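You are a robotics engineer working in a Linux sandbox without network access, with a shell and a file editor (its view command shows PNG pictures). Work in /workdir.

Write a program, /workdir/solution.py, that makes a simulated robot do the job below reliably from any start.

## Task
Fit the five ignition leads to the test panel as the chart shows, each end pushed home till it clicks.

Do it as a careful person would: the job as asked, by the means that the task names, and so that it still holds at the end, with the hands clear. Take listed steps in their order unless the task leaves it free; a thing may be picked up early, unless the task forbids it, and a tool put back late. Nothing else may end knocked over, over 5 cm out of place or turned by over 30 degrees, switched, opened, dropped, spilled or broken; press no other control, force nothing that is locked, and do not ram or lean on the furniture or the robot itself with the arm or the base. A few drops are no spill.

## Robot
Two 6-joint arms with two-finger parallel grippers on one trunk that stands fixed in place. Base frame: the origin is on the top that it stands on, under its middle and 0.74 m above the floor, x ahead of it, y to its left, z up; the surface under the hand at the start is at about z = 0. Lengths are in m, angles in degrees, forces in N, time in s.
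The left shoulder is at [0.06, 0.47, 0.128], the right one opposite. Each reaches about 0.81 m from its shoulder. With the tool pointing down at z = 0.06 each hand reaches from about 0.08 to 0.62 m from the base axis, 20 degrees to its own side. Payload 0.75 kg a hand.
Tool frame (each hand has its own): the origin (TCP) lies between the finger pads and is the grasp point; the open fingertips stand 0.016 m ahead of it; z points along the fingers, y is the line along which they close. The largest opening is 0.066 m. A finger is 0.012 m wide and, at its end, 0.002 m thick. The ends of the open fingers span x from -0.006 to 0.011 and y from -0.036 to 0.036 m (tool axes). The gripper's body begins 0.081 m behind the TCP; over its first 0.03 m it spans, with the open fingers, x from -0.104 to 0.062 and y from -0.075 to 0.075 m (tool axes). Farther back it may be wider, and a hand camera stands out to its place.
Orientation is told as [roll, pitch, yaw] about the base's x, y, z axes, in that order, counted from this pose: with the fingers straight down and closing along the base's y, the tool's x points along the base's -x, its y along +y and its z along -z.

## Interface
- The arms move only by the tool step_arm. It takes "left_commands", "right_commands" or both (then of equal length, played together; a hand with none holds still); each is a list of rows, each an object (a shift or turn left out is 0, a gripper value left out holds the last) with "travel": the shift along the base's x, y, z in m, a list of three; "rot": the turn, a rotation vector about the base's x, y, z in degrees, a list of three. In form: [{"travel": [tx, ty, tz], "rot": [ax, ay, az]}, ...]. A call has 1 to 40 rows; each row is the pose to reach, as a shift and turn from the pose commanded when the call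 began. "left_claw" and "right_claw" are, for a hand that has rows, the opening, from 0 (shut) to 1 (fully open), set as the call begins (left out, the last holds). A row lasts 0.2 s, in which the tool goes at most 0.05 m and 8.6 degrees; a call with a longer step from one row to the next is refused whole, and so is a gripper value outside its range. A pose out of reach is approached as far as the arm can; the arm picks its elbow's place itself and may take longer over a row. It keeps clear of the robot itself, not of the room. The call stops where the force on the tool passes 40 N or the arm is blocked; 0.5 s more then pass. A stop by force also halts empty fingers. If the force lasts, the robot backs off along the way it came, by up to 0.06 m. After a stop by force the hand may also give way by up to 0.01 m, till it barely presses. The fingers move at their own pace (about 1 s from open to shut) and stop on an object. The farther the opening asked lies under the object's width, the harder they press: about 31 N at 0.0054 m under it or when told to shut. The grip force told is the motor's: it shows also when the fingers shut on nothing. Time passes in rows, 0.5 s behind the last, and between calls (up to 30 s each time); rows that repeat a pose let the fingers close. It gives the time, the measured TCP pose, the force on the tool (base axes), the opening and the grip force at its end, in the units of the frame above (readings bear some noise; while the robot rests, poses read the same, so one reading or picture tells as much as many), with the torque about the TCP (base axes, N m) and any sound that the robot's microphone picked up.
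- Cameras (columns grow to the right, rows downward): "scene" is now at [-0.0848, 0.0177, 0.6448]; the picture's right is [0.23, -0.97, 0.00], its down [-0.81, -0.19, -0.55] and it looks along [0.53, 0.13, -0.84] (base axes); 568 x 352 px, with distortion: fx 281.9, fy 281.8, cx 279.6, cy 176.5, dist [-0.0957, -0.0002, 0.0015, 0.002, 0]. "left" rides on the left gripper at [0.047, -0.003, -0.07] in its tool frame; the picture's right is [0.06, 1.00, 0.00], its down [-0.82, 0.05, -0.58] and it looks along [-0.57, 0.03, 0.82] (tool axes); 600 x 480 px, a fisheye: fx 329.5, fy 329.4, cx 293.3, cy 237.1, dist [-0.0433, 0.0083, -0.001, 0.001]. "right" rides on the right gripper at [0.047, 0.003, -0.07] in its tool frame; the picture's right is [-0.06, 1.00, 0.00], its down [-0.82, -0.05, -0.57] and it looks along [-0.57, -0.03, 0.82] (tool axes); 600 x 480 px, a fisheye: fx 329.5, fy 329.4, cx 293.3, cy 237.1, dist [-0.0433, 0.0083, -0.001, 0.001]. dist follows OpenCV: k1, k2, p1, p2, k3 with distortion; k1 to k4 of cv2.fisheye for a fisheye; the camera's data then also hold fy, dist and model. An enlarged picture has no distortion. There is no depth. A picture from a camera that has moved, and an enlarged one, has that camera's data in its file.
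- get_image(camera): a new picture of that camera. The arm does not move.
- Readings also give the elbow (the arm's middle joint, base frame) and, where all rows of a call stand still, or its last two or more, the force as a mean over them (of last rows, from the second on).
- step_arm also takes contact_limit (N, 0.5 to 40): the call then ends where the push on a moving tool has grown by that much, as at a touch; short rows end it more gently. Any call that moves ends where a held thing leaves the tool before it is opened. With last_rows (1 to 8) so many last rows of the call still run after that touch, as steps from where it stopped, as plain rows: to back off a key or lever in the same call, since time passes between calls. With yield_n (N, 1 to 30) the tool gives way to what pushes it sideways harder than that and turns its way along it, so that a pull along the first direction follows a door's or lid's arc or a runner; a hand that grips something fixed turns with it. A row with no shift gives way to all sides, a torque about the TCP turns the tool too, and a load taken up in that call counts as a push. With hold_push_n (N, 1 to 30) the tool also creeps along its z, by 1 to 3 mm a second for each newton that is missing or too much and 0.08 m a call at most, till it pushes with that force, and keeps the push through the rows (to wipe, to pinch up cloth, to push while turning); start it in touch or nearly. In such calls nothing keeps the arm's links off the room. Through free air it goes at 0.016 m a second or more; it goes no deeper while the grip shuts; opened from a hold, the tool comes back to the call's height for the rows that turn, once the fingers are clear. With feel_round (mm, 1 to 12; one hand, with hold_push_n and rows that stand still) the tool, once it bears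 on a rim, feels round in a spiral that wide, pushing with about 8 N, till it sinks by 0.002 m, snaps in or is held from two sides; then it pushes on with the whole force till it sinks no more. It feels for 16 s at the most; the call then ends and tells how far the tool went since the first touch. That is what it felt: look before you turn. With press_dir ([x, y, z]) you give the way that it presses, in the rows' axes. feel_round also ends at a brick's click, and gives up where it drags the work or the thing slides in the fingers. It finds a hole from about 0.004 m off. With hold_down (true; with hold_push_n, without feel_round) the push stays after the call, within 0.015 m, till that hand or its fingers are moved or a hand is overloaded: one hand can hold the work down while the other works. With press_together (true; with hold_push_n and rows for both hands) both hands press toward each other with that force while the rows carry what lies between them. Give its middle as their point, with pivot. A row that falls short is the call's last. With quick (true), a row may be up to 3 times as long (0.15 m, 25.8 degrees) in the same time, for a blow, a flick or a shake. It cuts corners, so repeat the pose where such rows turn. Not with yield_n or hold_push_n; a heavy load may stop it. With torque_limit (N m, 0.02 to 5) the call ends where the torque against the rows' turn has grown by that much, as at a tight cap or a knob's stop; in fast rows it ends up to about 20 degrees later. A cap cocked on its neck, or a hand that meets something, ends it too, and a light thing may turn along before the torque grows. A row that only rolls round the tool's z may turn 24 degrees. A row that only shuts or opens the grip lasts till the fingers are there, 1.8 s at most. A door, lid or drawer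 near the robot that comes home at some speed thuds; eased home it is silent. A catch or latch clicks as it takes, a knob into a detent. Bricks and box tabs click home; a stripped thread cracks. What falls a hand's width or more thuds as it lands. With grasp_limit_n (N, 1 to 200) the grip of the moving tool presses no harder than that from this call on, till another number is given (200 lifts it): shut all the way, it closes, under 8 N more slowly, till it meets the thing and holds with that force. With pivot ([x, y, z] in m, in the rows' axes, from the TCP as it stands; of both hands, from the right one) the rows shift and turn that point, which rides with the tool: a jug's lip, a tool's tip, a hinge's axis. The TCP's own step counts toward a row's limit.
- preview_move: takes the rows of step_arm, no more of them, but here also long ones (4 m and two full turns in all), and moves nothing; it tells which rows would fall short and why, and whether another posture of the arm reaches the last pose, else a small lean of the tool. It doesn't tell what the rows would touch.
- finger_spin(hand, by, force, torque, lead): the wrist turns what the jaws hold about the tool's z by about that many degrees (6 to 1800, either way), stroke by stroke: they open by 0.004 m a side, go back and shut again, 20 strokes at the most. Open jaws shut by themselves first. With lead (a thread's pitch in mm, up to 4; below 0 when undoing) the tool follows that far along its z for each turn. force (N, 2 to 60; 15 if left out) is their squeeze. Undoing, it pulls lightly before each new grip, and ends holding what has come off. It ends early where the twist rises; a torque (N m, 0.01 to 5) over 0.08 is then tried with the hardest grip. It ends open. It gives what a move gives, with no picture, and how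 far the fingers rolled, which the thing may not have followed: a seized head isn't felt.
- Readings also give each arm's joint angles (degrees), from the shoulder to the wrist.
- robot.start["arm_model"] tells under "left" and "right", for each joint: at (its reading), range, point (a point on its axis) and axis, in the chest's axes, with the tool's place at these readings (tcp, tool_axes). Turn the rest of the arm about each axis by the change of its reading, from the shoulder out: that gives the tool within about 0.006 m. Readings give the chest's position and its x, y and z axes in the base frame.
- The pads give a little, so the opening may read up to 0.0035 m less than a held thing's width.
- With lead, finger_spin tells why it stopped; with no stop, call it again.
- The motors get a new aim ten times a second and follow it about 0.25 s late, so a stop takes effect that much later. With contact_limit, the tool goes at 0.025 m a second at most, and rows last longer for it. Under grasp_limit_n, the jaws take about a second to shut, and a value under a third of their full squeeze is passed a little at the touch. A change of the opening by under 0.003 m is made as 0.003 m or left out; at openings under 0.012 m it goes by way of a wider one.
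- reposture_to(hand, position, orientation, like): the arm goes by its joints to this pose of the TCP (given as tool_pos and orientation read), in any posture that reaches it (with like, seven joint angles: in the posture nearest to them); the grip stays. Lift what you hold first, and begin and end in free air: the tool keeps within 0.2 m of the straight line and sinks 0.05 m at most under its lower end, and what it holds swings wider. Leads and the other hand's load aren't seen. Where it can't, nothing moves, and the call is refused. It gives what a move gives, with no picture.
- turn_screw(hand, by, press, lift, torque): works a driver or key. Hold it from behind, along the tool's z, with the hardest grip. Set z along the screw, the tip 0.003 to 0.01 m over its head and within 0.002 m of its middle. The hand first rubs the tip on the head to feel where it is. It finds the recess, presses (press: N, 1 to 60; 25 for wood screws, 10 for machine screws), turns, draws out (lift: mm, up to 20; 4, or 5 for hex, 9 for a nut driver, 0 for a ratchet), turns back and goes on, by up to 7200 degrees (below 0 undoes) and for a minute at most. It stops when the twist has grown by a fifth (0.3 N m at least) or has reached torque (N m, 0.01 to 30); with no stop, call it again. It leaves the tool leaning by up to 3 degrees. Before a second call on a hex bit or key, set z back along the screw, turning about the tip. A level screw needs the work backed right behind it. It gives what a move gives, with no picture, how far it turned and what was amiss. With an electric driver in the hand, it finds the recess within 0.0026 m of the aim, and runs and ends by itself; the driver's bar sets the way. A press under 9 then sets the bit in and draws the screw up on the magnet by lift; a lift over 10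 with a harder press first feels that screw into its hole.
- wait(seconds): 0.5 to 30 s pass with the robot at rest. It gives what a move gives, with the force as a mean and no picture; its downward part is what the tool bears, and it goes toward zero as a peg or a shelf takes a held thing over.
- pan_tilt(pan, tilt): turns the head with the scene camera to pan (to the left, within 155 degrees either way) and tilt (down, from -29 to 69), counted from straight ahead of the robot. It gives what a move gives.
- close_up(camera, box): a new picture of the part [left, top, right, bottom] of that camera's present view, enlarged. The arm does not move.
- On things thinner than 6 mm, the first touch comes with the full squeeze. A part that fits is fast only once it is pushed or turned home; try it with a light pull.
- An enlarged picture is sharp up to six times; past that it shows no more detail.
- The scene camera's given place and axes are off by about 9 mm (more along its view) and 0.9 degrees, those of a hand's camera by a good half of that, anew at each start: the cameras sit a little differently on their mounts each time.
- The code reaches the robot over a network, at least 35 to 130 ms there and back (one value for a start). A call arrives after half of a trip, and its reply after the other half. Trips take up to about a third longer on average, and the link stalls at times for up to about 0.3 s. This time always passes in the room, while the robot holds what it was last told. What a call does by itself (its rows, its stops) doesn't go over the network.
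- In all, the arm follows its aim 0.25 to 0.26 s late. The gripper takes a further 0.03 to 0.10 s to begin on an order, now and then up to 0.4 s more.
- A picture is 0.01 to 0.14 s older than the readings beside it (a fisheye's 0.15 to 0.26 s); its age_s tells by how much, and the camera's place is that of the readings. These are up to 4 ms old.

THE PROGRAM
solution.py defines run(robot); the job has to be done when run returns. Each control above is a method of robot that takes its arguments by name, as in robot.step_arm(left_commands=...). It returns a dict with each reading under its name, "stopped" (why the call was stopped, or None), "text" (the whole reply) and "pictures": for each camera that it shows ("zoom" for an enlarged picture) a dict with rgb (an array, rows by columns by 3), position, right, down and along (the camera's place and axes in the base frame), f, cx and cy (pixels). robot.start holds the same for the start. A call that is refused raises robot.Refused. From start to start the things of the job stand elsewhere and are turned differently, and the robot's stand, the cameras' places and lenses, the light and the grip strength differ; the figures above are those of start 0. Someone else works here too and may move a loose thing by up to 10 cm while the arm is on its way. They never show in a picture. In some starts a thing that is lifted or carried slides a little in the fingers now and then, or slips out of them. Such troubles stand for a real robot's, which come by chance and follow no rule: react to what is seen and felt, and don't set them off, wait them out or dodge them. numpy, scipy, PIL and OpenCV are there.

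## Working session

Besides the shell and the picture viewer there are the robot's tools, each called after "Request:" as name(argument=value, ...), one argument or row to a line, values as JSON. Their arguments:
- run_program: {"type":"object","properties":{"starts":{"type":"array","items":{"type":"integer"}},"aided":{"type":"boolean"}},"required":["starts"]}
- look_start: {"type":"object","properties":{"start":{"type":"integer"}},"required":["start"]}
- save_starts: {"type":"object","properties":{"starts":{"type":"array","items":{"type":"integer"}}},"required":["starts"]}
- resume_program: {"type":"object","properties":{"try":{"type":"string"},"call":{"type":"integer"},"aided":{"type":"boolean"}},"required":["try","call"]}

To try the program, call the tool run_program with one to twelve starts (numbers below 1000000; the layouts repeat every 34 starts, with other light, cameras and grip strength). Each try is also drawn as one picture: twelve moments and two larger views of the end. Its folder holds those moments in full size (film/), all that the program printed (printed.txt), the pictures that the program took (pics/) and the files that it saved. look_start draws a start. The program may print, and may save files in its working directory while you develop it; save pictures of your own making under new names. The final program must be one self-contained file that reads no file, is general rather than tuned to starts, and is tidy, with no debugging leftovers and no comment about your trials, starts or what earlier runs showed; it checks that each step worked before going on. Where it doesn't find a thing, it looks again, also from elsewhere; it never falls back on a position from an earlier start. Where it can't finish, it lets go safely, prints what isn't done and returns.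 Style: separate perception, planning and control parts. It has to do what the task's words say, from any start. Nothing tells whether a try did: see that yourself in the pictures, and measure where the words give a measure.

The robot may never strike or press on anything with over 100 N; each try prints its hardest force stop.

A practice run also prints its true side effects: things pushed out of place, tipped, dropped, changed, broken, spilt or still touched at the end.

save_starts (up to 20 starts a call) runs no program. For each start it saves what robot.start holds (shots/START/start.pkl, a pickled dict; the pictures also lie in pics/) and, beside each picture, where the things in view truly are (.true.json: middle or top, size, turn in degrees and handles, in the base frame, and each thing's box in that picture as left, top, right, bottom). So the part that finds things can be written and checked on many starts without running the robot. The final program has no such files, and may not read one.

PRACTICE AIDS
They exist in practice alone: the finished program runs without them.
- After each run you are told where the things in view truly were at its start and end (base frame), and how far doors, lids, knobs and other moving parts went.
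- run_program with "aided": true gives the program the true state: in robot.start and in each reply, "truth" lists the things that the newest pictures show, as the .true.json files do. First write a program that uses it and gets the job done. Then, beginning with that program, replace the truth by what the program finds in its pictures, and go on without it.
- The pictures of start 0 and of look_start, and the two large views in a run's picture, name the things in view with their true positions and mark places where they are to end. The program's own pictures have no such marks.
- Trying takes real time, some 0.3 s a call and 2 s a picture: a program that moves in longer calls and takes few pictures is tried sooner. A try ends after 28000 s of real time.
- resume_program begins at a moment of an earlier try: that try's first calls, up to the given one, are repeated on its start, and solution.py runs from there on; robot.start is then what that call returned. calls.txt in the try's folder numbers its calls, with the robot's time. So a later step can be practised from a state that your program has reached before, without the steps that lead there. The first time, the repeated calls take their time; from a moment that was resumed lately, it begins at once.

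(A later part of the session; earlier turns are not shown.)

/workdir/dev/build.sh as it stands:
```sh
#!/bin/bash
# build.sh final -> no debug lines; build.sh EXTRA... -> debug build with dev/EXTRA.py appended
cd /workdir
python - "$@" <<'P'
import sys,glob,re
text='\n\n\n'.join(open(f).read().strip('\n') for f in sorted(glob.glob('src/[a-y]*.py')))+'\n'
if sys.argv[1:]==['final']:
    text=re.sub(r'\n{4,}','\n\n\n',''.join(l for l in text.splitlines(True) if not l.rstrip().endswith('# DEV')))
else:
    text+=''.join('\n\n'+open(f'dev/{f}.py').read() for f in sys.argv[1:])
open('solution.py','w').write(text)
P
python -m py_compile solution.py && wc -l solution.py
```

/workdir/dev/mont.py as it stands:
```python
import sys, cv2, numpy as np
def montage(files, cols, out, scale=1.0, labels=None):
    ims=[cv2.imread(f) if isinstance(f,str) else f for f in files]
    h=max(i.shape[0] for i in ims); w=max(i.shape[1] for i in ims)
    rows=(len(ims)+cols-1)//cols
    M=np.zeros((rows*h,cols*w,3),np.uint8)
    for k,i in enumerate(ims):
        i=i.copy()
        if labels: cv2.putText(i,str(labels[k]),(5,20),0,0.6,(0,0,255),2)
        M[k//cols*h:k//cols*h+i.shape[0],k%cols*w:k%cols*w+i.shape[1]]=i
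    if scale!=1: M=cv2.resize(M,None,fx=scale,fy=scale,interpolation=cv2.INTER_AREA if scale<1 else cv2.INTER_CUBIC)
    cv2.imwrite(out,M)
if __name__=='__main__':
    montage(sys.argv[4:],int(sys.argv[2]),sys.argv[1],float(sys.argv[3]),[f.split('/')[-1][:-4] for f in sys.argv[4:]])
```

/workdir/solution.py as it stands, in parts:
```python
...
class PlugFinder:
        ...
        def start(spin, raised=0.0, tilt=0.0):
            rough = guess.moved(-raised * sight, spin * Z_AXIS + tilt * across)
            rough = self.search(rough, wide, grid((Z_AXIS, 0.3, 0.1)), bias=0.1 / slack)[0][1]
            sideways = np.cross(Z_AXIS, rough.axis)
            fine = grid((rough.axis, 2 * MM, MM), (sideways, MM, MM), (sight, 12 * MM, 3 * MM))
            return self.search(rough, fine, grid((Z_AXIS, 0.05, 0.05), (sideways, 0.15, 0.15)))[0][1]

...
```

```bash
cd /workdir && grep -n -B3 -A8 "def pose_at" src/g_control.py; grep -n "# DEV" src/*.py | cut -c1-170; ls; ls shots | tr '\n' ' '
```

```text
203-        """Whether the socket would hold the plug by itself."""
204-        return self.clicked or self.in_line and self.depth > self.nose - self.LAST_STRETCH
205-
206:    def pose_at(self, depth):
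207-        return self.fit.drawn(self.nose - depth)
208-
209-    def where(self):  # DEV
210-        plug = self.held.carried_by(self.arm.pose)  # DEV
211-        return (plug.tip - self.seated.tip + self.nose * self.inward) * 1000, np.degrees(np.cross(self.inward, plug.axis))[1:], self.arm.force, self.arm.heard  # DEV
212-
213-    def enter(self):
214-        """Set the tip on the mouth and circle it under a light push until it slips in."""
src/d_leads.py:162:        note('    rating', round(score, 2), round(share, 2))  # DEV
src/g_control.py:46:        self.force = np.array(reply.get(f"{self.hand}_mean force", reply[f"{self.hand}_wrist_force"]))  # DEV
src/g_control.py:209:    def where(self):  # DEV
src/g_control.py:210:        plug = self.held.carried_by(self.arm.pose)  # DEV
src/g_control.py:211:        return (plug.tip - self.seated.tip + self.nose * self.inward) * 1000, np.degrees(np.cross(self.inward, plug.axis))[1:], self.arm.force, self.
src/g_control.py:217:        note("   set", *self.where())  # DEV
src/g_control.py:224:            note("   wiggle", force, *self.where())  # DEV
src/g_control.py:234:        note("   push" if way > 0 else "   pull", ahead, *self.where())  # DEV
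src/h_look.py:77:                note("panel", panel.p * 1000, yaw_of(panel.R[:, 0]), len(seen.names))  # DEV
src/h_look.py:87:            note("  no sighting", seen and seen.names)  # DEV
src/h_look.py:89:        centre, before = seen.points.mean(0), arm.pose  # DEV
src/h_look.py:91:        note("  sighted", seen.names if len(seen.names) < 4 else len(seen.names), (arm.pose.apply(before.local(self.room.panel.apply(centre))) - self.roo
src/h_look.py:112:            note(arm.hand, "mount", mount and arm.mount.to(mount)[:3] * 1000)  # DEV
src/h_look.py:147:            if score < 0.4 or gap > 2.5 * MM: note("    gap", socket, round(score, 2), round(gap * 1000), open_hole)  # DEV
src/h_look.py:194:        note("survey", look, len(plugs), "plugs", [round(lead.cost) for lead in leads], np.round(list(margins.values()), 1))  # DEV
src/h_look.py:220:                    note("    cross", round(sine, 2), round(np.log(ratio), 1))  # DEV
src/h_look.py:221:            if evidence: note("  crossing", self.room.panel.local(lead.ends[0].tip)[:2] * 1000, self.room.panel.local(other.ends[0].tip)[:2] * 1000, rou
src/h_look.py:232:        if plain: note("  wiring", sockets, round(best_pairing(others + plain)[0] - best_pairing(others + joint)[0], 1))  # DEV
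src/h_look.py:242:        note("  lying", (plug.middle - guess.middle) * 1000, round(wrap(yaw_of(plug.axis) - yaw_of(guess.axis))), plug.middle * 1000)  # DEV
src/h_look.py:259:        note("  held", arm.opening, (held.tip - arm.held.tip) * 1000, np.degrees(np.cross(arm.held.axis, held.axis)))  # DEV
src/i_task.py:6:def note(*words):  # DEV
src/i_task.py:7:    print(*words)  # DEV
src/i_task.py:176:        note("  grip", choice.grip.pitch, choice.grip.roll, choice.grip.depth, np.array(choice.grip.gaps) * 1000, round(choice.grip.crowding, 2), round(
src/i_task.py:185:        note("  down", grip.pose.to(arm.pose)[:3] * 1000, arm.force)  # DEV
src/i_task.py:187:        note("  shut", arm.opening)  # DEV
src/i_task.py:215:            note("  fit", socket, fit.roll, round(fit.cost, 2), aside, above)  # DEV
src/i_task.py:243:        note("   off", arm.force)  # DEV
src/i_task.py:264:        note("   at", *insertion.where())  # DEV
src/i_task.py:272:        note(insertion.arm.hand, "PRESS", socket, insertion.fit.roll, self.short[socket])  # DEV
src/i_task.py:284:        note(arm.hand, "UNPLUG", socket, insertion.fit.roll)  # DEV
src/i_task.py:322:        note(arm.hand, candidate.plug.kind, candidate.end.socket, self.room.panel.local(candidate.plug.tip) * 1000, round(yaw_of(candidate.plug.axis)), 
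src/i_task.py:395:                note("SETBACK", setback)  # DEV
__pycache__
dev
pics
runs
shots
solution.py
src
start0
view
0 1 10 11 12 13 14 15 16 17 18 19 2 20 21 22 23 24 25 26 27 28 29 3 30 31 32 33 4 5 6 7 8 9 
```

```bash
cd /workdir && sed -i '212s/^$/    # DEV/' src/g_control.py && dev/build.sh final && python dev/names.py && python - <<'P'
import re
t=open('solution.py').read()
print([t[:m.start()].count('\n')+1 for m in re.finditer(r'\n\n\n +\S',t)])
P
cp solution.py dev/final040.py; ls shots/0 shots/0/pics
```

```text
2355 solution.py
undefined set()
unused ['run']
long []
[]
shots/0:
pics
start.pkl

shots/0/pics:
000_left.json
000_left.png
000_left.true.json
000_right.json
000_right.png
000_right.true.json
000_scene.json
000_scene.png
000_scene.true.json
```

Request:
run_program(
  starts=[330,331,332,333,334,335,336,337,338,339,358,360],
)

```text
start 330: the program ran to its end; ended at 668 s after 373 calls; force stops 0; side effects: none; picture: runs/040_start330/film.png
truly, at the start (base frame, m): orange plug lead middle [0.105, 0.22, 0.003]; orange tower plug middle [0.217, 0.169, 0.008], turned -124.0 degrees; spark plug boot middle [0.193, 0.134, 0.009], turned -124.0 degrees; orange plug lead middle [0.242, 0.212, 0.007]; orange tower plug middle [0.339, 0.271, 0.008], turned -53.0 degrees; spark plug boot middle [0.364, 0.237, 0.009], turned -53.0 degrees; orange plug lead middle [0.344, 0.201, 0.008]; orange tower plug middle [0.435, 0.274, 0.008], turned -57.0 degrees; spark plug boot middle [0.458, 0.238, 0.009], turned -58.0 degrees; orange plug lead middle [0.309, -0.364, 0.003]; orange tower plug middle [0.417, -0.422, 0.008], turned -128.0 degrees; spark plug boot middle [0.391, -0.455, 0.009], turned -128.0 degrees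; grey coil lead middle [0.106, -0.25, 0.003]; grey tower plug middle [0.224, -0.275, 0.008], turned -112.0 degrees; grey tower plug middle [0.208, -0.314, 0.008], turned -112.0 degrees
truly, at the end (base frame, m): orange plug lead middle [0.22, -0.068, 0.078]; orange tower plug middle [0.323, -0.136, 0.107], turned -92.0 degrees; spark plug boot middle [0.328, 0.001, 0.062], turned -89.0 degrees; orange plug lead middle [0.224, -0.039, 0.042]; orange tower plug middle [0.324, -0.114, 0.049], turned -91.0 degrees; spark plug boot middle [0.327, 0.043, 0.062], turned -89.0 degrees; orange plug lead middle [0.225, -0.007, 0.064]; orange tower plug middle [0.324, -0.096, 0.088], turned -92.0 degrees; spark plug boot middle [0.328, 0.085, 0.062], turned -89.0 degrees; orange plug lead middle [0.217, -0.094, 0.045]; orange tower plug middle [0.324, -0.154, 0.067], turned -90.0 degrees; spark plug boot middle [0.328, -0.041, 0.062], turned -89.0 degrees; grey coil lead middle [0.214, -0.165, 0.055]; grey tower plug middle [0.324, -0.213, 0.07], turned -90.0 degrees; grey tower plug middle [0.324, -0.125, 0.078], turned -90.0 degrees; short shaft middle [0.27, -0.767, 0.046], turned -90.0 degrees
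All five leads are fitted.

start 331: the program ran to its end; ended at 694 s after 380 calls; force stops 0; side effects: none; picture: runs/040_start331/film.png
truly, at the start (base frame, m): orange plug lead middle [0.459, 0.369, 0.01]; orange tower plug middle [0.581, 0.346, 0.008], turned -126.0 degrees; spark plug boot middle [0.557, 0.312, 0.009], turned -126.0 degrees; orange plug lead middle [0.372, 0.348, 0.003]; orange tower plug middle [0.453, 0.439, 0.008], turned -51.0 degrees; spark plug boot middle [0.48, 0.406, 0.009], turned -52.0 degrees; orange plug lead middle [0.303, 0.492, 0.003]; orange tower plug middle [0.421, 0.528, 0.008], turned -83.0 degrees; spark plug boot middle [0.426, 0.486, 0.009], turned -83.0 degrees; orange plug lead middle [0.353, -0.288, 0.003]; orange tower plug middle [0.472, -0.257, 0.008], turned -85.0 degrees; spark plug boot middle [0.475, -0.299, 0.009], turned -85.0 degrees; grey coil lead middle [0.296, -0.017, 0.003]; grey tower plug middle [0.417, -0.012, 0.008], turned -98.0 degrees; grey tower plug middle [0.411, -0.054, 0.008], turned -98.0 degrees; short shaft middle [0.37, -0.617, 0.046], turned -90.0 degrees
truly, at the end (base frame, m): orange plug lead middle [0.323, 0.117, 0.04]; orange tower plug middle [0.424, 0.036, 0.049], turned -92.0 degrees; spark plug boot middle [0.428, 0.193, 0.062], turned -90.0 degrees; orange plug lead middle [0.329, 0.142, 0.056]; orange tower plug middle [0.424, 0.054, 0.088], turned -91.0 degrees; spark plug boot middle [0.428, 0.235, 0.062], turned -89.0 degrees; orange plug lead middle [0.32, 0.083, 0.077]; orange tower plug middle [0.424, 0.014, 0.107], turned -90.0 degrees; spark plug boot middle [0.428, 0.151, 0.062], turned -90.0 degrees; orange plug lead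 middle [0.317, 0.057, 0.048]; orange tower plug middle [0.424, -0.004, 0.067], turned -91.0 degrees; spark plug boot middle [0.428, 0.109, 0.062], turned -90.0 degrees; grey coil lead middle [0.314, -0.014, 0.055]; grey tower plug middle [0.424, -0.063, 0.07], turned -90.0 degrees; grey tower plug middle [0.424, 0.025, 0.078], turned -89.0 degrees; ball bearing middle [0.245, -0.585, 0.007], turned -90.0 degrees
All five leads are fitted.

start 332: the program ran to its end; ended at 627 s after 345 calls; force stops 0; side effects: none; picture: runs/040_start332/film.png
truly, at the start (base frame, m): orange plug lead middle [0.168, 0.128, 0.006]; orange tower plug middle [0.257, 0.213, 0.007], turned -55.0 degrees; spark plug boot middle [0.274, 0.186, 0.009], turned -52.0 degrees; orange plug lead middle [0.257, 0.167, 0.003]; orange tower plug middle [0.353, 0.25, 0.008], turned -58.0 degrees; spark plug boot middle [0.368, 0.21, 0.009], turned -55.0 degrees; orange plug lead middle [0.353, 0.382, 0.003]; orange tower plug middle [0.469, 0.343, 0.008], turned -118.0 degrees; spark plug boot middle [0.449, 0.306, 0.009], turned -118.0 degrees; orange plug lead middle [0.297, -0.314, 0.003]; orange tower plug middle [0.42, -0.321, 0.008], turned -103.0 degrees; spark plug boot middle [0.411, -0.362, 0.009], turned -103.0 degrees; grey coil lead middle [0.232, -0.228, 0.003]; grey tower plug middle [0.353, -0.232, 0.008], turned -101.0 degrees; grey tower plug middle [0.345, -0.273, 0.008], turned -101.0 degrees
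truly, at the end (base frame, m): orange plug lead middle [0.224, 0.016, 0.039]; orange tower plug middle [0.324, -0.064, 0.049], turned -91.0 degrees; spark plug boot middle [0.328, 0.093, 0.062], turned -89.0 degrees; orange plug lead middle [0.217, -0.013, 0.079]; orange tower plug middle [0.324, -0.086, 0.107], turned -90.0 degrees; spark plug boot middle [0.328, 0.051, 0.062], turned -90.0 degrees; orange plug lead middle [0.229, 0.043, 0.055]; orange tower plug middle [0.324, -0.045, 0.088], turned -92.0 degrees; spark plug boot middle [0.328, 0.135, 0.062], turned -89.0 degrees; orange plug lead middle [0.217, -0.044, 0.048]; orange tower plug middle [0.324, -0.104, 0.067], turned -90.0 degrees; spark plug boot middle [0.328, 0.009, 0.062], turned -90.0 degrees; grey coil lead middle [0.213, -0.116, 0.056]; grey tower plug middle [0.324, -0.163, 0.07], turned -90.0 degrees; grey tower plug middle [0.324, -0.075, 0.078], turned -90.0 degrees; short shaft middle [0.27, -0.717, 0.046], turned -90.0 degrees
Setback at socket 1: the fingers have not caught the plug alone
All five leads are fitted.

start 333: the program ran to its end; ended at 640 s after 359 calls; force stops 0; side effects: none; picture: runs/040_start333/film.png
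truly, at the start (base frame, m): orange plug lead middle [0.332, 0.318, 0.006]; orange tower plug middle [0.453, 0.289, 0.007], turned -113.0 degrees; spark plug boot middle [0.427, 0.239, 0.011], turned -120.0 degrees; orange plug lead middle [0.333, 0.305, 0.01]; orange tower plug middle [0.394, 0.407, 0.014], turned 154.0 degrees; spark plug boot middle [0.442, 0.35, 0.009], turned 108.0 degrees; orange plug lead middle [0.393, 0.429, 0.003]; orange tower plug middle [0.495, 0.497, 0.008], turned -66.0 degrees; spark plug boot middle [0.512, 0.459, 0.009], turned -66.0 degrees; orange plug lead middle [0.18, -0.245, 0.003]; orange tower plug middle [0.294, -0.291, 0.008], turned -122.0 degrees; spark plug boot middle [0.271, -0.327, 0.009], turned -122.0 degrees; grey coil lead middle [0.389, -0.253, 0.003]; grey tower plug middle [0.496, -0.197, 0.008], turned -73.0 degrees; grey tower plug middle [0.509, -0.237, 0.008], turned -73.0 degrees; short shaft middle [0.32, -0.667, 0.046], turned -90.0 degrees
truly, at the end (base frame, m): orange plug lead middle [0.279, 0.093, 0.054]; orange tower plug middle [0.374, 0.004, 0.088], turned -91.0 degrees; spark plug boot middle [0.377, 0.185, 0.062], turned -89.0 degrees; orange plug lead middle [0.263, 0.07, 0.041]; orange tower plug middle [0.374, -0.014, 0.049], turned 88.0 degrees; spark plug boot middle [0.378, 0.143, 0.062], turned 90.0 degrees; orange plug lead middle [0.27, 0.033, 0.075]; orange tower plug middle [0.374, -0.036, 0.107], turned -91.0 degrees; spark plug boot middle [0.378, 0.101, 0.062], turned -90.0 degrees; orange plug lead middle [0.266, 0.006, 0.048]; orange tower plug middle [0.374, -0.054, 0.067], turned -91.0 degrees; spark plug boot middle [0.378, 0.059, 0.062], turned -90.0 degrees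; grey coil lead middle [0.263, -0.067, 0.056]; grey tower plug middle [0.374, -0.113, 0.07], turned -91.0 degrees; grey tower plug middle [0.374, -0.025, 0.078], turned -89.0 degrees; short shaft middle [0.32, -0.667, 0.046], turned -90.0 degrees
All five leads are fitted.

start 334: the program ran to its end; ended at 665 s after 350 calls; force stops 0; side effects: none; picture: runs/040_start334/film.png
truly, at the start (base frame, m): orange plug lead middle [0.256, 0.241, 0.003]; orange tower plug middle [0.367, 0.196, 0.008], turned -124.0 degrees; spark plug boot middle [0.35, 0.159, 0.009], turned -122.0 degrees; orange plug lead middle [0.335, 0.232, 0.013]; orange tower plug middle [0.434, 0.298, 0.008], turned -63.0 degrees; spark plug boot middle [0.453, 0.261, 0.009], turned -61.0 degrees; orange plug lead middle [0.201, 0.349, 0.003]; orange tower plug middle [0.299, 0.419, 0.008], turned -64.0 degrees; spark plug boot middle [0.32, 0.384, 0.009], turned -66.0 degrees; orange plug lead middle [0.233, -0.312, 0.006]; orange tower plug middle [0.343, -0.362, 0.01], turned -125.0 degrees; spark plug boot middle [0.322, -0.401, 0.008], turned -127.0 degrees; grey coil lead middle [0.326, -0.319, 0.003]; grey tower plug middle [0.447, -0.302, 0.008], turned -94.0 degrees; grey tower plug middle [0.443, -0.354, 0.008], turned -94.0 degrees
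truly, at the end (base frame, m): orange plug lead middle [0.228, -0.007, 0.057]; orange tower plug middle [0.324, -0.095, 0.088], turned -92.0 degrees; spark plug boot middle [0.327, 0.085, 0.062], turned -89.0 degrees; orange plug lead middle [0.227, -0.037, 0.048]; orange tower plug middle [0.324, -0.114, 0.049], turned -92.0 degrees; spark plug boot middle [0.328, 0.043, 0.062], turned -89.0 degrees; orange plug lead middle [0.22, -0.067, 0.077]; orange tower plug middle [0.324, -0.135, 0.107], turned -91.0 degrees; spark plug boot middle [0.328, 0.001, 0.062], turned -90.0 degrees; orange plug lead middle [0.217, -0.095, 0.047]; orange tower plug middle [0.324, -0.154, 0.067], turned -90.0 degrees; spark plug boot middle [0.328, -0.041, 0.062], turned -89.0 degrees; grey coil lead middle [0.213, -0.168, 0.057]; grey tower plug middle [0.324, -0.213, 0.07], turned -90.0 degrees; grey tower plug middle [0.324, -0.125, 0.078], turned -90.0 degrees; short shaft middle [0.27, -0.767, 0.046], turned -90.0 degrees
All five leads are fitted.

start 335: the program ran to its end; ended at 1023 s after 532 calls; force stops 1, the hardest at 52 N; side effects: none; picture: runs/040_start335/film.png
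truly, at the start (base frame, m): orange plug lead middle [0.234, 0.24, 0.007]; orange tower plug middle [0.349, 0.201, 0.007], turned -118.0 degrees; spark plug boot middle [0.332, 0.164, 0.008], turned -118.0 degrees; orange plug lead middle [0.104, 0.292, 0.005]; orange tower plug middle [0.227, 0.282, 0.008], turned -104.0 degrees; spark plug boot middle [0.215, 0.243, 0.009], turned -103.0 degrees; orange plug lead middle [0.251, 0.306, 0.004]; orange tower plug middle [0.365, 0.317, 0.008], turned -80.0 degrees; spark plug boot middle [0.372, 0.276, 0.009], turned -80.0 degrees; orange plug lead middle [0.274, -0.446, 0.003]; orange tower plug middle [0.383, -0.389, 0.008], turned -72.0 degrees; spark plug boot middle [0.396, -0.429, 0.009], turned -72.0 degrees; grey coil lead middle [0.238, -0.227, 0.003]; grey tower plug middle [0.351, -0.272, 0.008], turned -121.0 degrees; grey tower plug middle [0.329, -0.307, 0.008], turned -121.0 degrees
truly, at the end (base frame, m): orange plug lead middle [0.22, -0.045, 0.038]; orange tower plug middle [0.324, -0.114, 0.049], turned -91.0 degrees; spark plug boot middle [0.328, 0.043, 0.062], turned -89.0 degrees; orange plug lead middle [0.196, -0.019, 0.007]; orange tower plug middle [0.305, 0.063, 0.007], turned -65.0 degrees; spark plug boot middle [0.319, -0.08, 0.011], turned -98.0 degrees; orange plug lead middle [0.228, -0.008, 0.066]; orange tower plug middle [0.324, -0.096, 0.088], turned -91.0 degrees; spark plug boot middle [0.327, 0.085, 0.062], turned -89.0 degrees; orange plug lead middle [0.216, -0.095, 0.052]; orange tower plug middle [0.324, -0.154, 0.067], turned -91.0 degrees; spark plug boot middle [0.328, -0.041, 0.062], turned -89.0 degrees; grey coil lead middle [0.213, -0.167, 0.056]; grey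 tower plug middle [0.323, -0.213, 0.07], turned -92.0 degrees; grey tower plug middle [0.324, -0.125, 0.078], turned -89.0 degrees; short shaft middle [0.27, -0.767, 0.046], turned -90.0 degrees
Letting go where the hand is: the right arm was stopped in row 16 (right hand): the held thing left the tool; the commanded pose is now the measured one
Setback at socket coil: the fingers have not caught the plug alone
Sockets green and 4 seem to hold two different leads.
Sockets green and 4 seem to hold two different leads.
Sockets green and 4 seem to hold two different leads.
Setback at socket 3: no plug for it is seen that can be gripped
Setback at socket 3: no plug for it is seen that can be gripped
Setback at socket 3: no plug for it is seen that can be gripped
Setback at socket 3: no plug for it is seen that can be gripped
Setback at socket 3: no plug for it is seen that can be gripped
Setback at socket 3: no plug for it is seen that can be gripped
Setback at socket 3: no plug for it is seen that can be gripped
Setback at socket 3: no plug for it is seen that can be gripped
Setback at socket 3: no plug for it is seen that can be gripped
Setback at socket 3: no plug for it is seen that can be gripped
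Setback at socket 3: no plug for it is seen that can be gripped
Setback at socket 3: no plug for it is seen that can be gripped
Setback at socket 3: no plug for it is seen that can be gripped
Setback at socket 3: no plug for it is seen that can be gripped
Setback at socket 3: no plug for it is seen that can be gripped
Setback at socket 3: no plug for it is seen that can be gripped
Setback at socket 3: no plug for it is seen that can be gripped
Setback at socket 3: no plug for it is seen that can be gripped
Not done: no plug is home in 3, yellow.

start 336: the program ran to its end; ended at 610 s after 326 calls; force stops 0; side effects: none; picture: runs/040_start336/film.png
truly, at the start (base frame, m): orange plug lead middle [0.267, 0.212, 0.003]; orange tower plug middle [0.39, 0.211, 0.008], turned -100.0 degrees; spark plug boot middle [0.383, 0.17, 0.009], turned -100.0 degrees; orange plug lead middle [0.426, 0.262, 0.003]; orange tower plug middle [0.531, 0.321, 0.008], turned -65.0 degrees; spark plug boot middle [0.549, 0.283, 0.009], turned -65.0 degrees; orange plug lead middle [0.29, 0.414, 0.003]; orange tower plug middle [0.412, 0.403, 0.008], turned -105.0 degrees; spark plug boot middle [0.402, 0.363, 0.009], turned -105.0 degrees; orange plug lead middle [0.286, -0.469, 0.003]; orange tower plug middle [0.382, -0.395, 0.008], turned -62.0 degrees; spark plug boot middle [0.403, -0.43, 0.009], turned -63.0 degrees; grey coil lead middle [0.299, -0.371, 0.003]; grey tower plug middle [0.393, -0.295, 0.008], turned -60.0 degrees; grey tower plug middle [0.412, -0.331, 0.008], turned -62.0 degrees
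truly, at the end (base frame, m): orange plug lead middle [0.323, -0.034, 0.044]; orange tower plug middle [0.424, -0.114, 0.049], turned -92.0 degrees; spark plug boot middle [0.428, 0.043, 0.062], turned -89.0 degrees; orange plug lead middle [0.329, -0.008, 0.059]; orange tower plug middle [0.424, -0.095, 0.089], turned -93.0 degrees; spark plug boot middle [0.428, 0.085, 0.062], turned -89.0 degrees; orange plug lead middle [0.32, -0.068, 0.079]; orange tower plug middle [0.424, -0.135, 0.107], turned -93.0 degrees; spark plug boot middle [0.428, 0.001, 0.062], turned -89.0 degrees; orange plug lead middle [0.317, -0.094, 0.046]; orange tower plug middle [0.424, -0.154, 0.067], turned -90.0 degrees; spark plug boot middle [0.428, -0.041, 0.062], turned -90.0 degrees; grey coil lead middle [0.313, -0.165, 0.055]; grey tower plug middle [0.424, -0.213, 0.07], turned -91.0 degrees; grey tower plug middle [0.424, -0.125, 0.078], turned -90.0 degrees; ball bearing middle [0.245, -0.735, 0.007], turned -90.0 degrees
All five leads are fitted.

start 337: the program ran to its end; ended at 618 s after 332 calls; force stops 0; side effects: none; picture: runs/040_start337/film.png
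truly, at the start (base frame, m): orange plug lead middle [0.444, 0.334, 0.01]; orange tower plug middle [0.567, 0.35, 0.008], turned -113.0 degrees; spark plug boot middle [0.55, 0.311, 0.009], turned -114.0 degrees; orange plug lead middle [0.361, 0.315, 0.003]; orange tower plug middle [0.449, 0.401, 0.008], turned -55.0 degrees; spark plug boot middle [0.473, 0.366, 0.009], turned -55.0 degrees; orange plug lead middle [0.387, 0.589, 0.003]; orange tower plug middle [0.509, 0.576, 0.008], turned -106.0 degrees; spark plug boot middle [0.498, 0.536, 0.009], turned -106.0 degrees; orange plug lead middle [0.436, -0.218, 0.003]; orange tower plug middle [0.54, -0.152, 0.008], turned -67.0 degrees; spark plug boot middle [0.556, -0.191, 0.009], turned -67.0 degrees; grey coil lead middle [0.278, -0.103, 0.003]; grey tower plug middle [0.395, -0.137, 0.008], turned -116.0 degrees; grey tower plug middle [0.376, -0.175, 0.008], turned -116.0 degrees; short shaft middle [0.37, -0.617, 0.046], turned -90.0 degrees
truly, at the end (base frame, m): orange plug lead middle [0.326, 0.113, 0.034]; orange tower plug middle [0.424, 0.036, 0.049], turned -91.0 degrees; spark plug boot middle [0.428, 0.193, 0.062], turned -89.0 degrees; orange plug lead middle [0.329, 0.143, 0.055]; orange tower plug middle [0.424, 0.055, 0.088], turned -92.0 degrees; spark plug boot middle [0.428, 0.235, 0.062], turned -89.0 degrees; orange plug lead middle [0.32, 0.081, 0.075]; orange tower plug middle [0.424, 0.014, 0.107], turned -90.0 degrees; spark plug boot middle [0.428, 0.151, 0.062], turned -89.0 degrees; orange plug lead middle [0.316, 0.056, 0.05]; orange tower plug middle [0.424, -0.004, 0.067], turned -91.0 degrees; spark plug boot middle [0.428, 0.109, 0.062], turned -89.0 degrees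; grey coil lead middle [0.313, -0.014, 0.055]; grey tower plug middle [0.424, -0.063, 0.07], turned -90.0 degrees; grey tower plug middle [0.424, 0.025, 0.078], turned -89.0 degrees; short shaft middle [0.37, -0.617, 0.046], turned -90.0 degrees
All five leads are fitted.

start 338: the program ran to its end; ended at 609 s after 326 calls; force stops 0; side effects: none; picture: runs/040_start338/film.png
truly, at the start (base frame, m): orange plug lead middle [0.231, 0.244, 0.003]; orange tower plug middle [0.348, 0.205, 0.008], turned -118.0 degrees; spark plug boot middle [0.328, 0.168, 0.009], turned -118.0 degrees; orange plug lead middle [0.386, 0.326, 0.003]; orange tower plug middle [0.508, 0.345, 0.008], turned -91.0 degrees; spark plug boot middle [0.507, 0.303, 0.009], turned -91.0 degrees; orange plug lead middle [0.345, 0.485, 0.003]; orange tower plug middle [0.456, 0.433, 0.008], turned -125.0 degrees; spark plug boot middle [0.432, 0.398, 0.009], turned -125.0 degrees; orange plug lead middle [0.28, -0.365, 0.003]; orange tower plug middle [0.402, -0.375, 0.008], turned -104.0 degrees; spark plug boot middle [0.392, -0.415, 0.009], turned -104.0 degrees; grey coil lead middle [0.183, -0.147, 0.003]; grey tower plug middle [0.302, -0.171, 0.008], turned -111.0 degrees; grey tower plug middle [0.287, -0.21, 0.008], turned -111.0 degrees
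truly, at the end (base frame, m): orange plug lead middle [0.274, 0.016, 0.037]; orange tower plug middle [0.374, -0.064, 0.049], turned -91.0 degrees; spark plug boot middle [0.378, 0.093, 0.062], turned -89.0 degrees; orange plug lead middle [0.279, 0.043, 0.056]; orange tower plug middle [0.374, -0.045, 0.088], turned -92.0 degrees; spark plug boot middle [0.378, 0.135, 0.062], turned -89.0 degrees; orange plug lead middle [0.27, -0.018, 0.076]; orange tower plug middle [0.374, -0.085, 0.107], turned -91.0 degrees; spark plug boot middle [0.378, 0.051, 0.062], turned -90.0 degrees; orange plug lead middle [0.266, -0.044, 0.046]; orange tower plug middle [0.373, -0.104, 0.067], turned -91.0 degrees; spark plug boot middle [0.378, 0.009, 0.062], turned -89.0 degrees; grey coil lead middle [0.263, -0.115, 0.055]; grey tower plug middle [0.374, -0.163, 0.07], turned -90.0 degrees; grey tower plug middle [0.374, -0.075, 0.078], turned -89.0 degrees; short shaft middle [0.32, -0.717, 0.046], turned -90.0 degrees
All five leads are fitted.

start 339: the program ran to its end; ended at 621 s after 344 calls; force stops 0; side effects: none; picture: runs/040_start339/film.png
truly, at the start (base frame, m): orange plug lead middle [0.387, 0.317, 0.003]; orange tower plug middle [0.511, 0.322, 0.008], turned -103.0 degrees; spark plug boot middle [0.502, 0.281, 0.009], turned -103.0 degrees; orange plug lead middle [0.261, 0.365, 0.003]; orange tower plug middle [0.381, 0.37, 0.008], turned -96.0 degrees; spark plug boot middle [0.383, 0.353, 0.009], turned -87.0 degrees; orange plug lead middle [0.409, 0.407, 0.003]; orange tower plug middle [0.528, 0.434, 0.008], turned -87.0 degrees; spark plug boot middle [0.532, 0.398, 0.009], turned -84.0 degrees; orange plug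 lead middle [0.427, -0.232, 0.003]; orange tower plug middle [0.55, -0.234, 0.008], turned -101.0 degrees; spark plug boot middle [0.542, -0.275, 0.009], turned -101.0 degrees; grey coil lead middle [0.241, -0.226, 0.003]; grey tower plug middle [0.331, -0.145, 0.008], turned -58.0 degrees; grey tower plug middle [0.354, -0.181, 0.008], turned -58.0 degrees; short shaft middle [0.37, -0.667, 0.046], turned -90.0 degrees
truly, at the end (base frame, m): orange plug lead middle [0.325, 0.068, 0.034]; orange tower plug middle [0.424, -0.014, 0.049], turned -91.0 degrees; spark plug boot middle [0.428, 0.143, 0.062], turned -89.0 degrees; orange plug lead middle [0.329, 0.093, 0.056]; orange tower plug middle [0.424, 0.005, 0.088], turned -92.0 degrees; spark plug boot middle [0.427, 0.185, 0.062], turned -89.0 degrees; orange plug lead middle [0.32, 0.033, 0.077]; orange tower plug middle [0.424, -0.036, 0.107], turned -90.0 degrees; spark plug boot middle [0.428, 0.101, 0.062], turned -90.0 degrees; orange plug lead middle [0.317, 0.006, 0.048]; orange tower plug middle [0.424, -0.054, 0.067], turned -91.0 degrees; spark plug boot middle [0.428, 0.059, 0.062], turned -90.0 degrees; grey coil lead middle [0.313, -0.065, 0.055]; grey tower plug middle [0.424, -0.113, 0.07], turned -90.0 degrees; grey tower plug middle [0.424, -0.025, 0.078], turned -89.0 degrees; ball bearing middle [0.245, -0.635, 0.007], turned -90.0 degrees
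All five leads are fitted.

start 358: the program ran to its end; ended at 1266 s after 705 calls; force stops 0; side effects: none; picture: runs/040_start358/film.png
truly, at the start (base frame, m): orange plug lead middle [0.219, 0.092, 0.003]; orange tower plug middle [0.324, 0.155, 0.008], turned -69.0 degrees; spark plug boot middle [0.34, 0.116, 0.009], turned -69.0 degrees; orange plug lead middle [0.392, 0.325, 0.005]; orange tower plug middle [0.494, 0.397, 0.008], turned -66.0 degrees; spark plug boot middle [0.517, 0.334, 0.009], turned -75.0 degrees; orange plug lead middle [0.392, 0.278, 0.005]; orange tower plug middle [0.513, 0.275, 0.008], turned -104.0 degrees; spark plug boot middle [0.51, 0.239, 0.009], turned -97.0 degrees; orange plug lead middle [0.214, -0.316, 0.003]; orange tower plug middle [0.336, -0.329, 0.008], turned -106.0 degrees; spark plug boot middle [0.325, -0.369, 0.009], turned -106.0 degrees; grey coil lead middle [0.338, -0.255, 0.003]; grey tower plug middle [0.454, -0.221, 0.008], turned -84.0 degrees; grey tower plug middle [0.459, -0.263, 0.008], turned -84.0 degrees
truly, at the end (base frame, m): orange plug lead middle [0.273, 0.016, 0.04]; orange tower plug middle [0.374, -0.064, 0.049], turned -92.0 degrees; spark plug boot middle [0.378, 0.093, 0.062], turned -90.0 degrees; orange plug lead middle [0.313, 0.062, 0.071]; orange tower plug middle [0.374, -0.045, 0.088], turned 89.0 degrees; spark plug boot middle [0.377, 0.135, 0.062], turned 91.0 degrees; orange plug lead middle [0.286, 0.01, 0.096]; orange tower plug middle [0.374, -0.085, 0.107], turned -88.0 degrees; spark plug boot middle [0.378, 0.051, 0.062], turned 91.0 degrees; orange plug lead middle [0.267, -0.044, 0.046]; orange tower plug middle [0.374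, -0.104, 0.067], turned -91.0 degrees; spark plug boot middle [0.378, 0.009, 0.062], turned -89.0 degrees; grey coil lead middle [0.263, -0.117, 0.057]; grey tower plug middle [0.374, -0.163, 0.07], turned -91.0 degrees; grey tower plug middle [0.374, -0.075, 0.078], turned -89.0 degrees; short shaft middle [0.32, -0.717, 0.046], turned -90.0 degrees
Setback at socket white: the plug does not go home in socket white
All five leads are fitted.

start 360: the program ran to its end; ended at 611 s after 327 calls; force stops 0; side effects: none; picture: runs/040_start360/film.png
truly, at the start (base frame, m): orange plug lead middle [0.273, 0.276, 0.003]; orange tower plug middle [0.394, 0.299, 0.008], turned -89.0 degrees; spark plug boot middle [0.395, 0.257, 0.009], turned -89.0 degrees; orange plug lead middle [0.447, 0.472, 0.007]; orange tower plug middle [0.546, 0.41, 0.008], turned -127.0 degrees; spark plug boot middle [0.522, 0.376, 0.009], turned -126.0 degrees; orange plug lead middle [0.351, 0.41, 0.003]; orange tower plug middle [0.44, 0.495, 0.008], turned -56.0 degrees; spark plug boot middle [0.463, 0.46, 0.009], turned -56.0 degrees; orange plug lead middle [0.325, -0.257, 0.003]; orange tower plug middle [0.445, -0.231, 0.008], turned -87.0 degrees; spark plug boot middle [0.447, -0.273, 0.009], turned -87.0 degrees; grey coil lead middle [0.34, -0.104, 0.003]; grey tower plug middle [0.456, -0.136, 0.008], turned -115.0 degrees; grey tower plug middle [0.438, -0.174, 0.008], turned -115.0 degrees; short shaft middle [0.37, -0.617, 0.046], turned -90.0 degrees
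truly, at the end (base frame, m): orange plug lead middle [0.324, 0.116, 0.039]; orange tower plug middle [0.424, 0.036, 0.049], turned -91.0 degrees; spark plug boot middle [0.428, 0.193, 0.062], turned -90.0 degrees; orange plug lead middle [0.335, 0.142, 0.057]; orange tower plug middle [0.424, 0.054, 0.088], turned -91.0 degrees; spark plug boot middle [0.428, 0.235, 0.062], turned -89.0 degrees; orange plug lead middle [0.319, 0.083, 0.078]; orange tower plug middle [0.424, 0.014, 0.107], turned -90.0 degrees; spark plug boot middle [0.427, 0.151, 0.062], turned -90.0 degrees; orange plug lead middle [0.316, 0.057, 0.048]; orange tower plug middle [0.424, -0.004, 0.067], turned -91.0 degrees; spark plug boot middle [0.428, 0.108, 0.062], turned -89.0 degrees; grey coil lead middle [0.313, -0.018, 0.058]; grey tower plug middle [0.424, -0.063, 0.07], turned -92.0 degrees; grey tower plug middle [0.424, 0.025, 0.078], turned -88.0 degrees; ball bearing middle [0.245, -0.585, 0.007], turned -90.0 degrees
All five leads are fitted.
```

View /workdir/runs/040_start335/film.png

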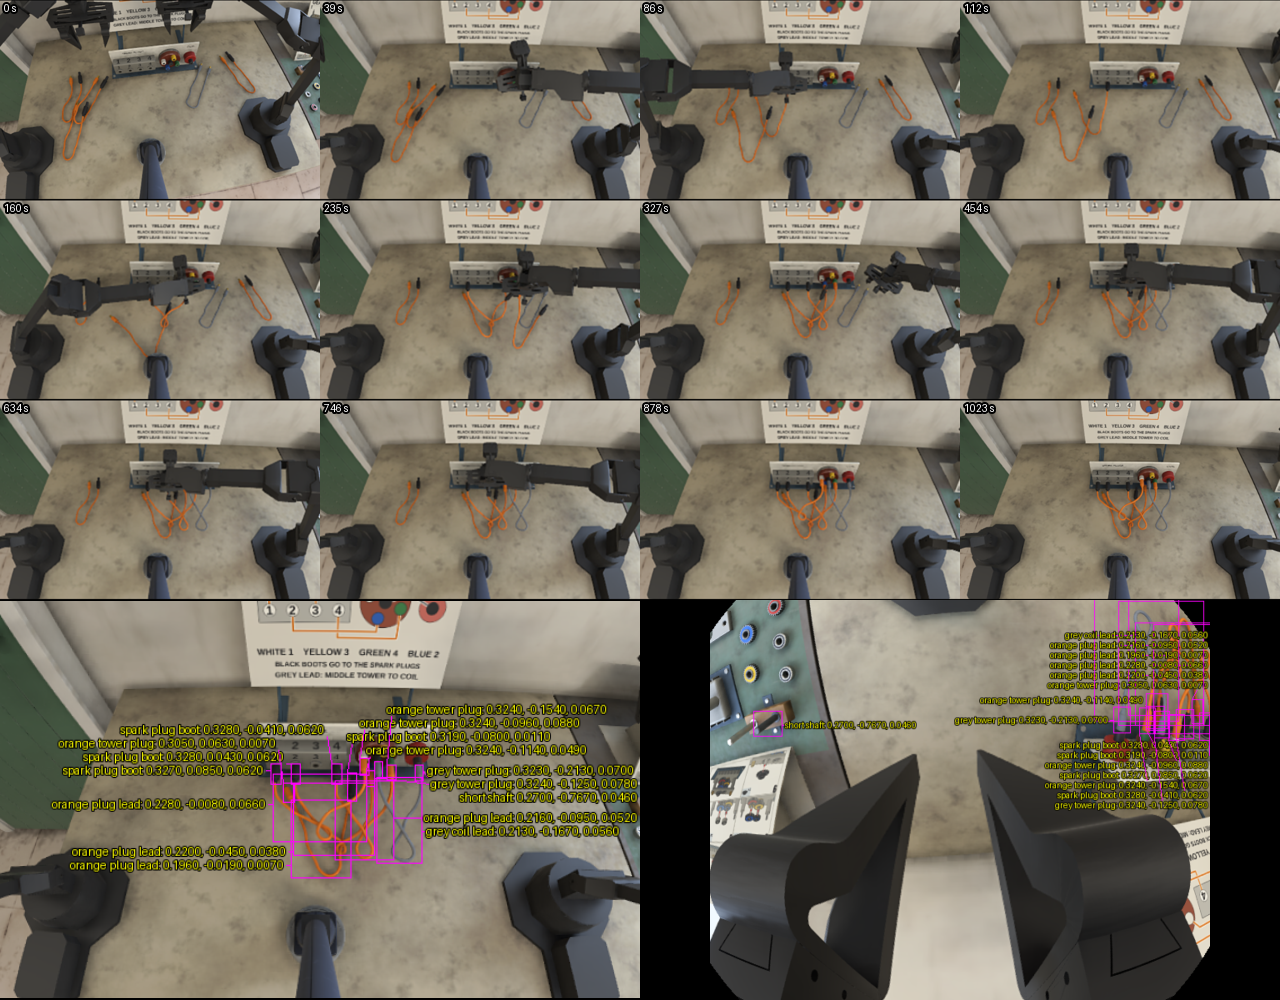

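```bash
cd /workdir && ls runs/040_start335 && ls runs/040_start335/pics | grep png | tr '\n' ' ' | cut -c1-3500; grep -n -i "stop" runs/040_start335/calls.txt | cut -c1-250; head -5 runs/040_start335/calls.txt | cut -c1-250; cat dev/pics.py dev/svp.py
```

```text
calls.txt
film
film.png
pics
printed.txt
solution.py
000_left.png 000_right.png 000_scene.png 005_scene.png 006_zoom.png 007_zoom.png 010_left.png 012_zoom.png 014_zoom.png 017_left.png 019_left.png 022_zoom.png 025_right.png 027_zoom.png 029_zoom.png 032_right.png 034_zoom.png 037_zoom.png 038_zoom.png 039_zoom.png 040_zoom.png 041_zoom.png 042_zoom.png 043_zoom.png 044_zoom.png 045_zoom.png 048_zoom.png 055_zoom.png 059_zoom.png 081_zoom.png 082_zoom.png 083_zoom.png 086_zoom.png 093_zoom.png 097_zoom.png 120_zoom.png 121_zoom.png 122_zoom.png 123_zoom.png 124_zoom.png 127_zoom.png 129_zoom.png 131_zoom.png 134_zoom.png 145_zoom.png 146_zoom.png 147_zoom.png 150_zoom.png 156_zoom.png 160_zoom.png 175_zoom.png 176_zoom.png 177_zoom.png 179_zoom.png 186_zoom.png 189_zoom.png 206_zoom.png 207_zoom.png 208_zoom.png 209_zoom.png 210_zoom.png 212_zoom.png 215_zoom.png 226_zoom.png 227_zoom.png 228_zoom.png 229_zoom.png 231_zoom.png 233_zoom.png 235_zoom.png 237_zoom.png 244_zoom.png 247_zoom.png 261_zoom.png 262_zoom.png 263_zoom.png 265_zoom.png 272_zoom.png 275_zoom.png 290_zoom.png 291_zoom.png 292_zoom.png 316_zoom.png 317_zoom.png 318_zoom.png 320_zoom.png 326_zoom.png 330_zoom.png 347_zoom.png 348_zoom.png 349_zoom.png 372_zoom.png 373_zoom.png 374_zoom.png 377_zoom.png 383_zoom.png 386_zoom.png 407_zoom.png 408_zoom.png 409_zoom.png 433_zoom.png 434_zoom.png 435_zoom.png 438_zoom.png 444_zoom.png 447_zoom.png 464_zoom.png 465_zoom.png 466_zoom.png 468_zoom.png 474_zoom.png 477_zoom.png 493_zoom.png 494_zoom.png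 495_zoom.png 497_zoom.png 503_zoom.png 507_zoom.png 528_zoom.png 529_zoom.png 530_zoom.png 531_zoom.png 533_zoom.png 534_zoom.png 535_zoom.png 536_zoom.png 537_zoom.png 538_zoom.png 539_zoom.png 540_zoom.png 541_zoom.png 542_zoom.png 543_zoom.png 544_zoom.png 545_zoom.png 546_zoom.png 547_zoom.png 548_zoom.png 549_zoom.png 550_zoom.png 552_zoom.png 553_zoom.png 554_zoom.png 555_zoom.png 556_zoom.png 557_zoom.png 558_zoom.png 559_zoom.png 560_zoom.png 561_zoom.png 562_zoom.png 563_zoom.png 564_zoom.png 565_zoom.png 566_zoom.png 567_zoom.png 568_zoom.png 569_zoom.png 571_zoom.png 572_zoom.png 573_zoom.png 574_zoom.png 575_zoom.png 576_zoom.png 577_zoom.png 578_zoom.png 579_zoom.png 580_zoom.png 581_zoom.png 582_zoom.png 583_zoom.png 584_zoom.png 585_zoom.png 
1 4.6 s step_arm
2 9.0 s step_arm
3 10.2 s pan_tilt
4 10.3 s get_image
5 10.4 s close_up
import sys; sys.path.insert(0,'/workdir/dev')
from lib import *
# pics.py cols scale run:a-b run:a,b ...
ims=[];lab=[]
for spec in sys.argv[3:]:
    run,sel=spec.split(':'); log=load(run); idx=[]
    for part in sel.split(','):
        a,*b=part.split('-'); idx+=range(int(a),int(b[0] if b else a)+1)
    for i in idx:
        if i<len(log) and log[i][2].get('pictures'): ims.append(view_of(log[i][2]).rgb[:,:,::-1].copy()); lab.append(i)
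montage(ims,int(sys.argv[1]),'view/m1.png',float(sys.argv[2]),lab)
import sys; sys.path.insert(0,'/workdir/dev')
from lib import *
# svp.py cols run:callL,callR ... : the last scene survey picture (left or right half) at or before these calls
ims=[];lab=[]
for spec in sys.argv[2:]:
    run,sel=spec.split(':'); log=load(run)
    halves=[i for i in range(1,len(log)-1) if all(log[j][0]=='close_up' and log[j][1]['camera']=='scene' and log[j][1]['box'][3]-log[j][1]['box'][1]>200 for j in(i,i+1)) and log[i][1]['box'][0]<90 and log[i+1][1]['box'][2]>480]
    for part in sel.split(','):
        k=part.endswith('r'); i=max(h for h in halves if h<=int(part.rstrip('r')))+k
        im=view_of(log[i][2]).rgb[:,:,::-1]
        ims.append(cv2.resize(im[30:300,0:400] if k else im[30:300,160:560],None,fx=1.25,fy=1.25,interpolation=cv2.INTER_CUBIC)); lab.append(f'{run[9:]}:{i}')
montage(ims,int(sys.argv[1]),'/workdir/view/m1.png',1.0,lab)
```

```bash
cd /workdir && cat > dev/mp.py <<'P'
import sys,glob,cv2; sys.path.insert(0,'/workdir/dev')
from lib import montage
# mp.py cols scale run:n,n,... (numbers of the files in pics/)
ims=[];lab=[]
for spec in sys.argv[3:]:
    run,sel=spec.split(':')
    for n in sel.split(','):
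        f=glob.glob(f'/workdir/runs/{run}/pics/{int(n):03d}_*.png')[0]
        ims.append(cv2.imread(f)); lab.append(n)
montage(ims,int(sys.argv[1]),'/workdir/view/m1.png',float(sys.argv[2]),lab)
P
python dev/mp.py 3 0.9 040_start335:37,82,121,127,129,131,134,146,207
```

```text
(no output)
```

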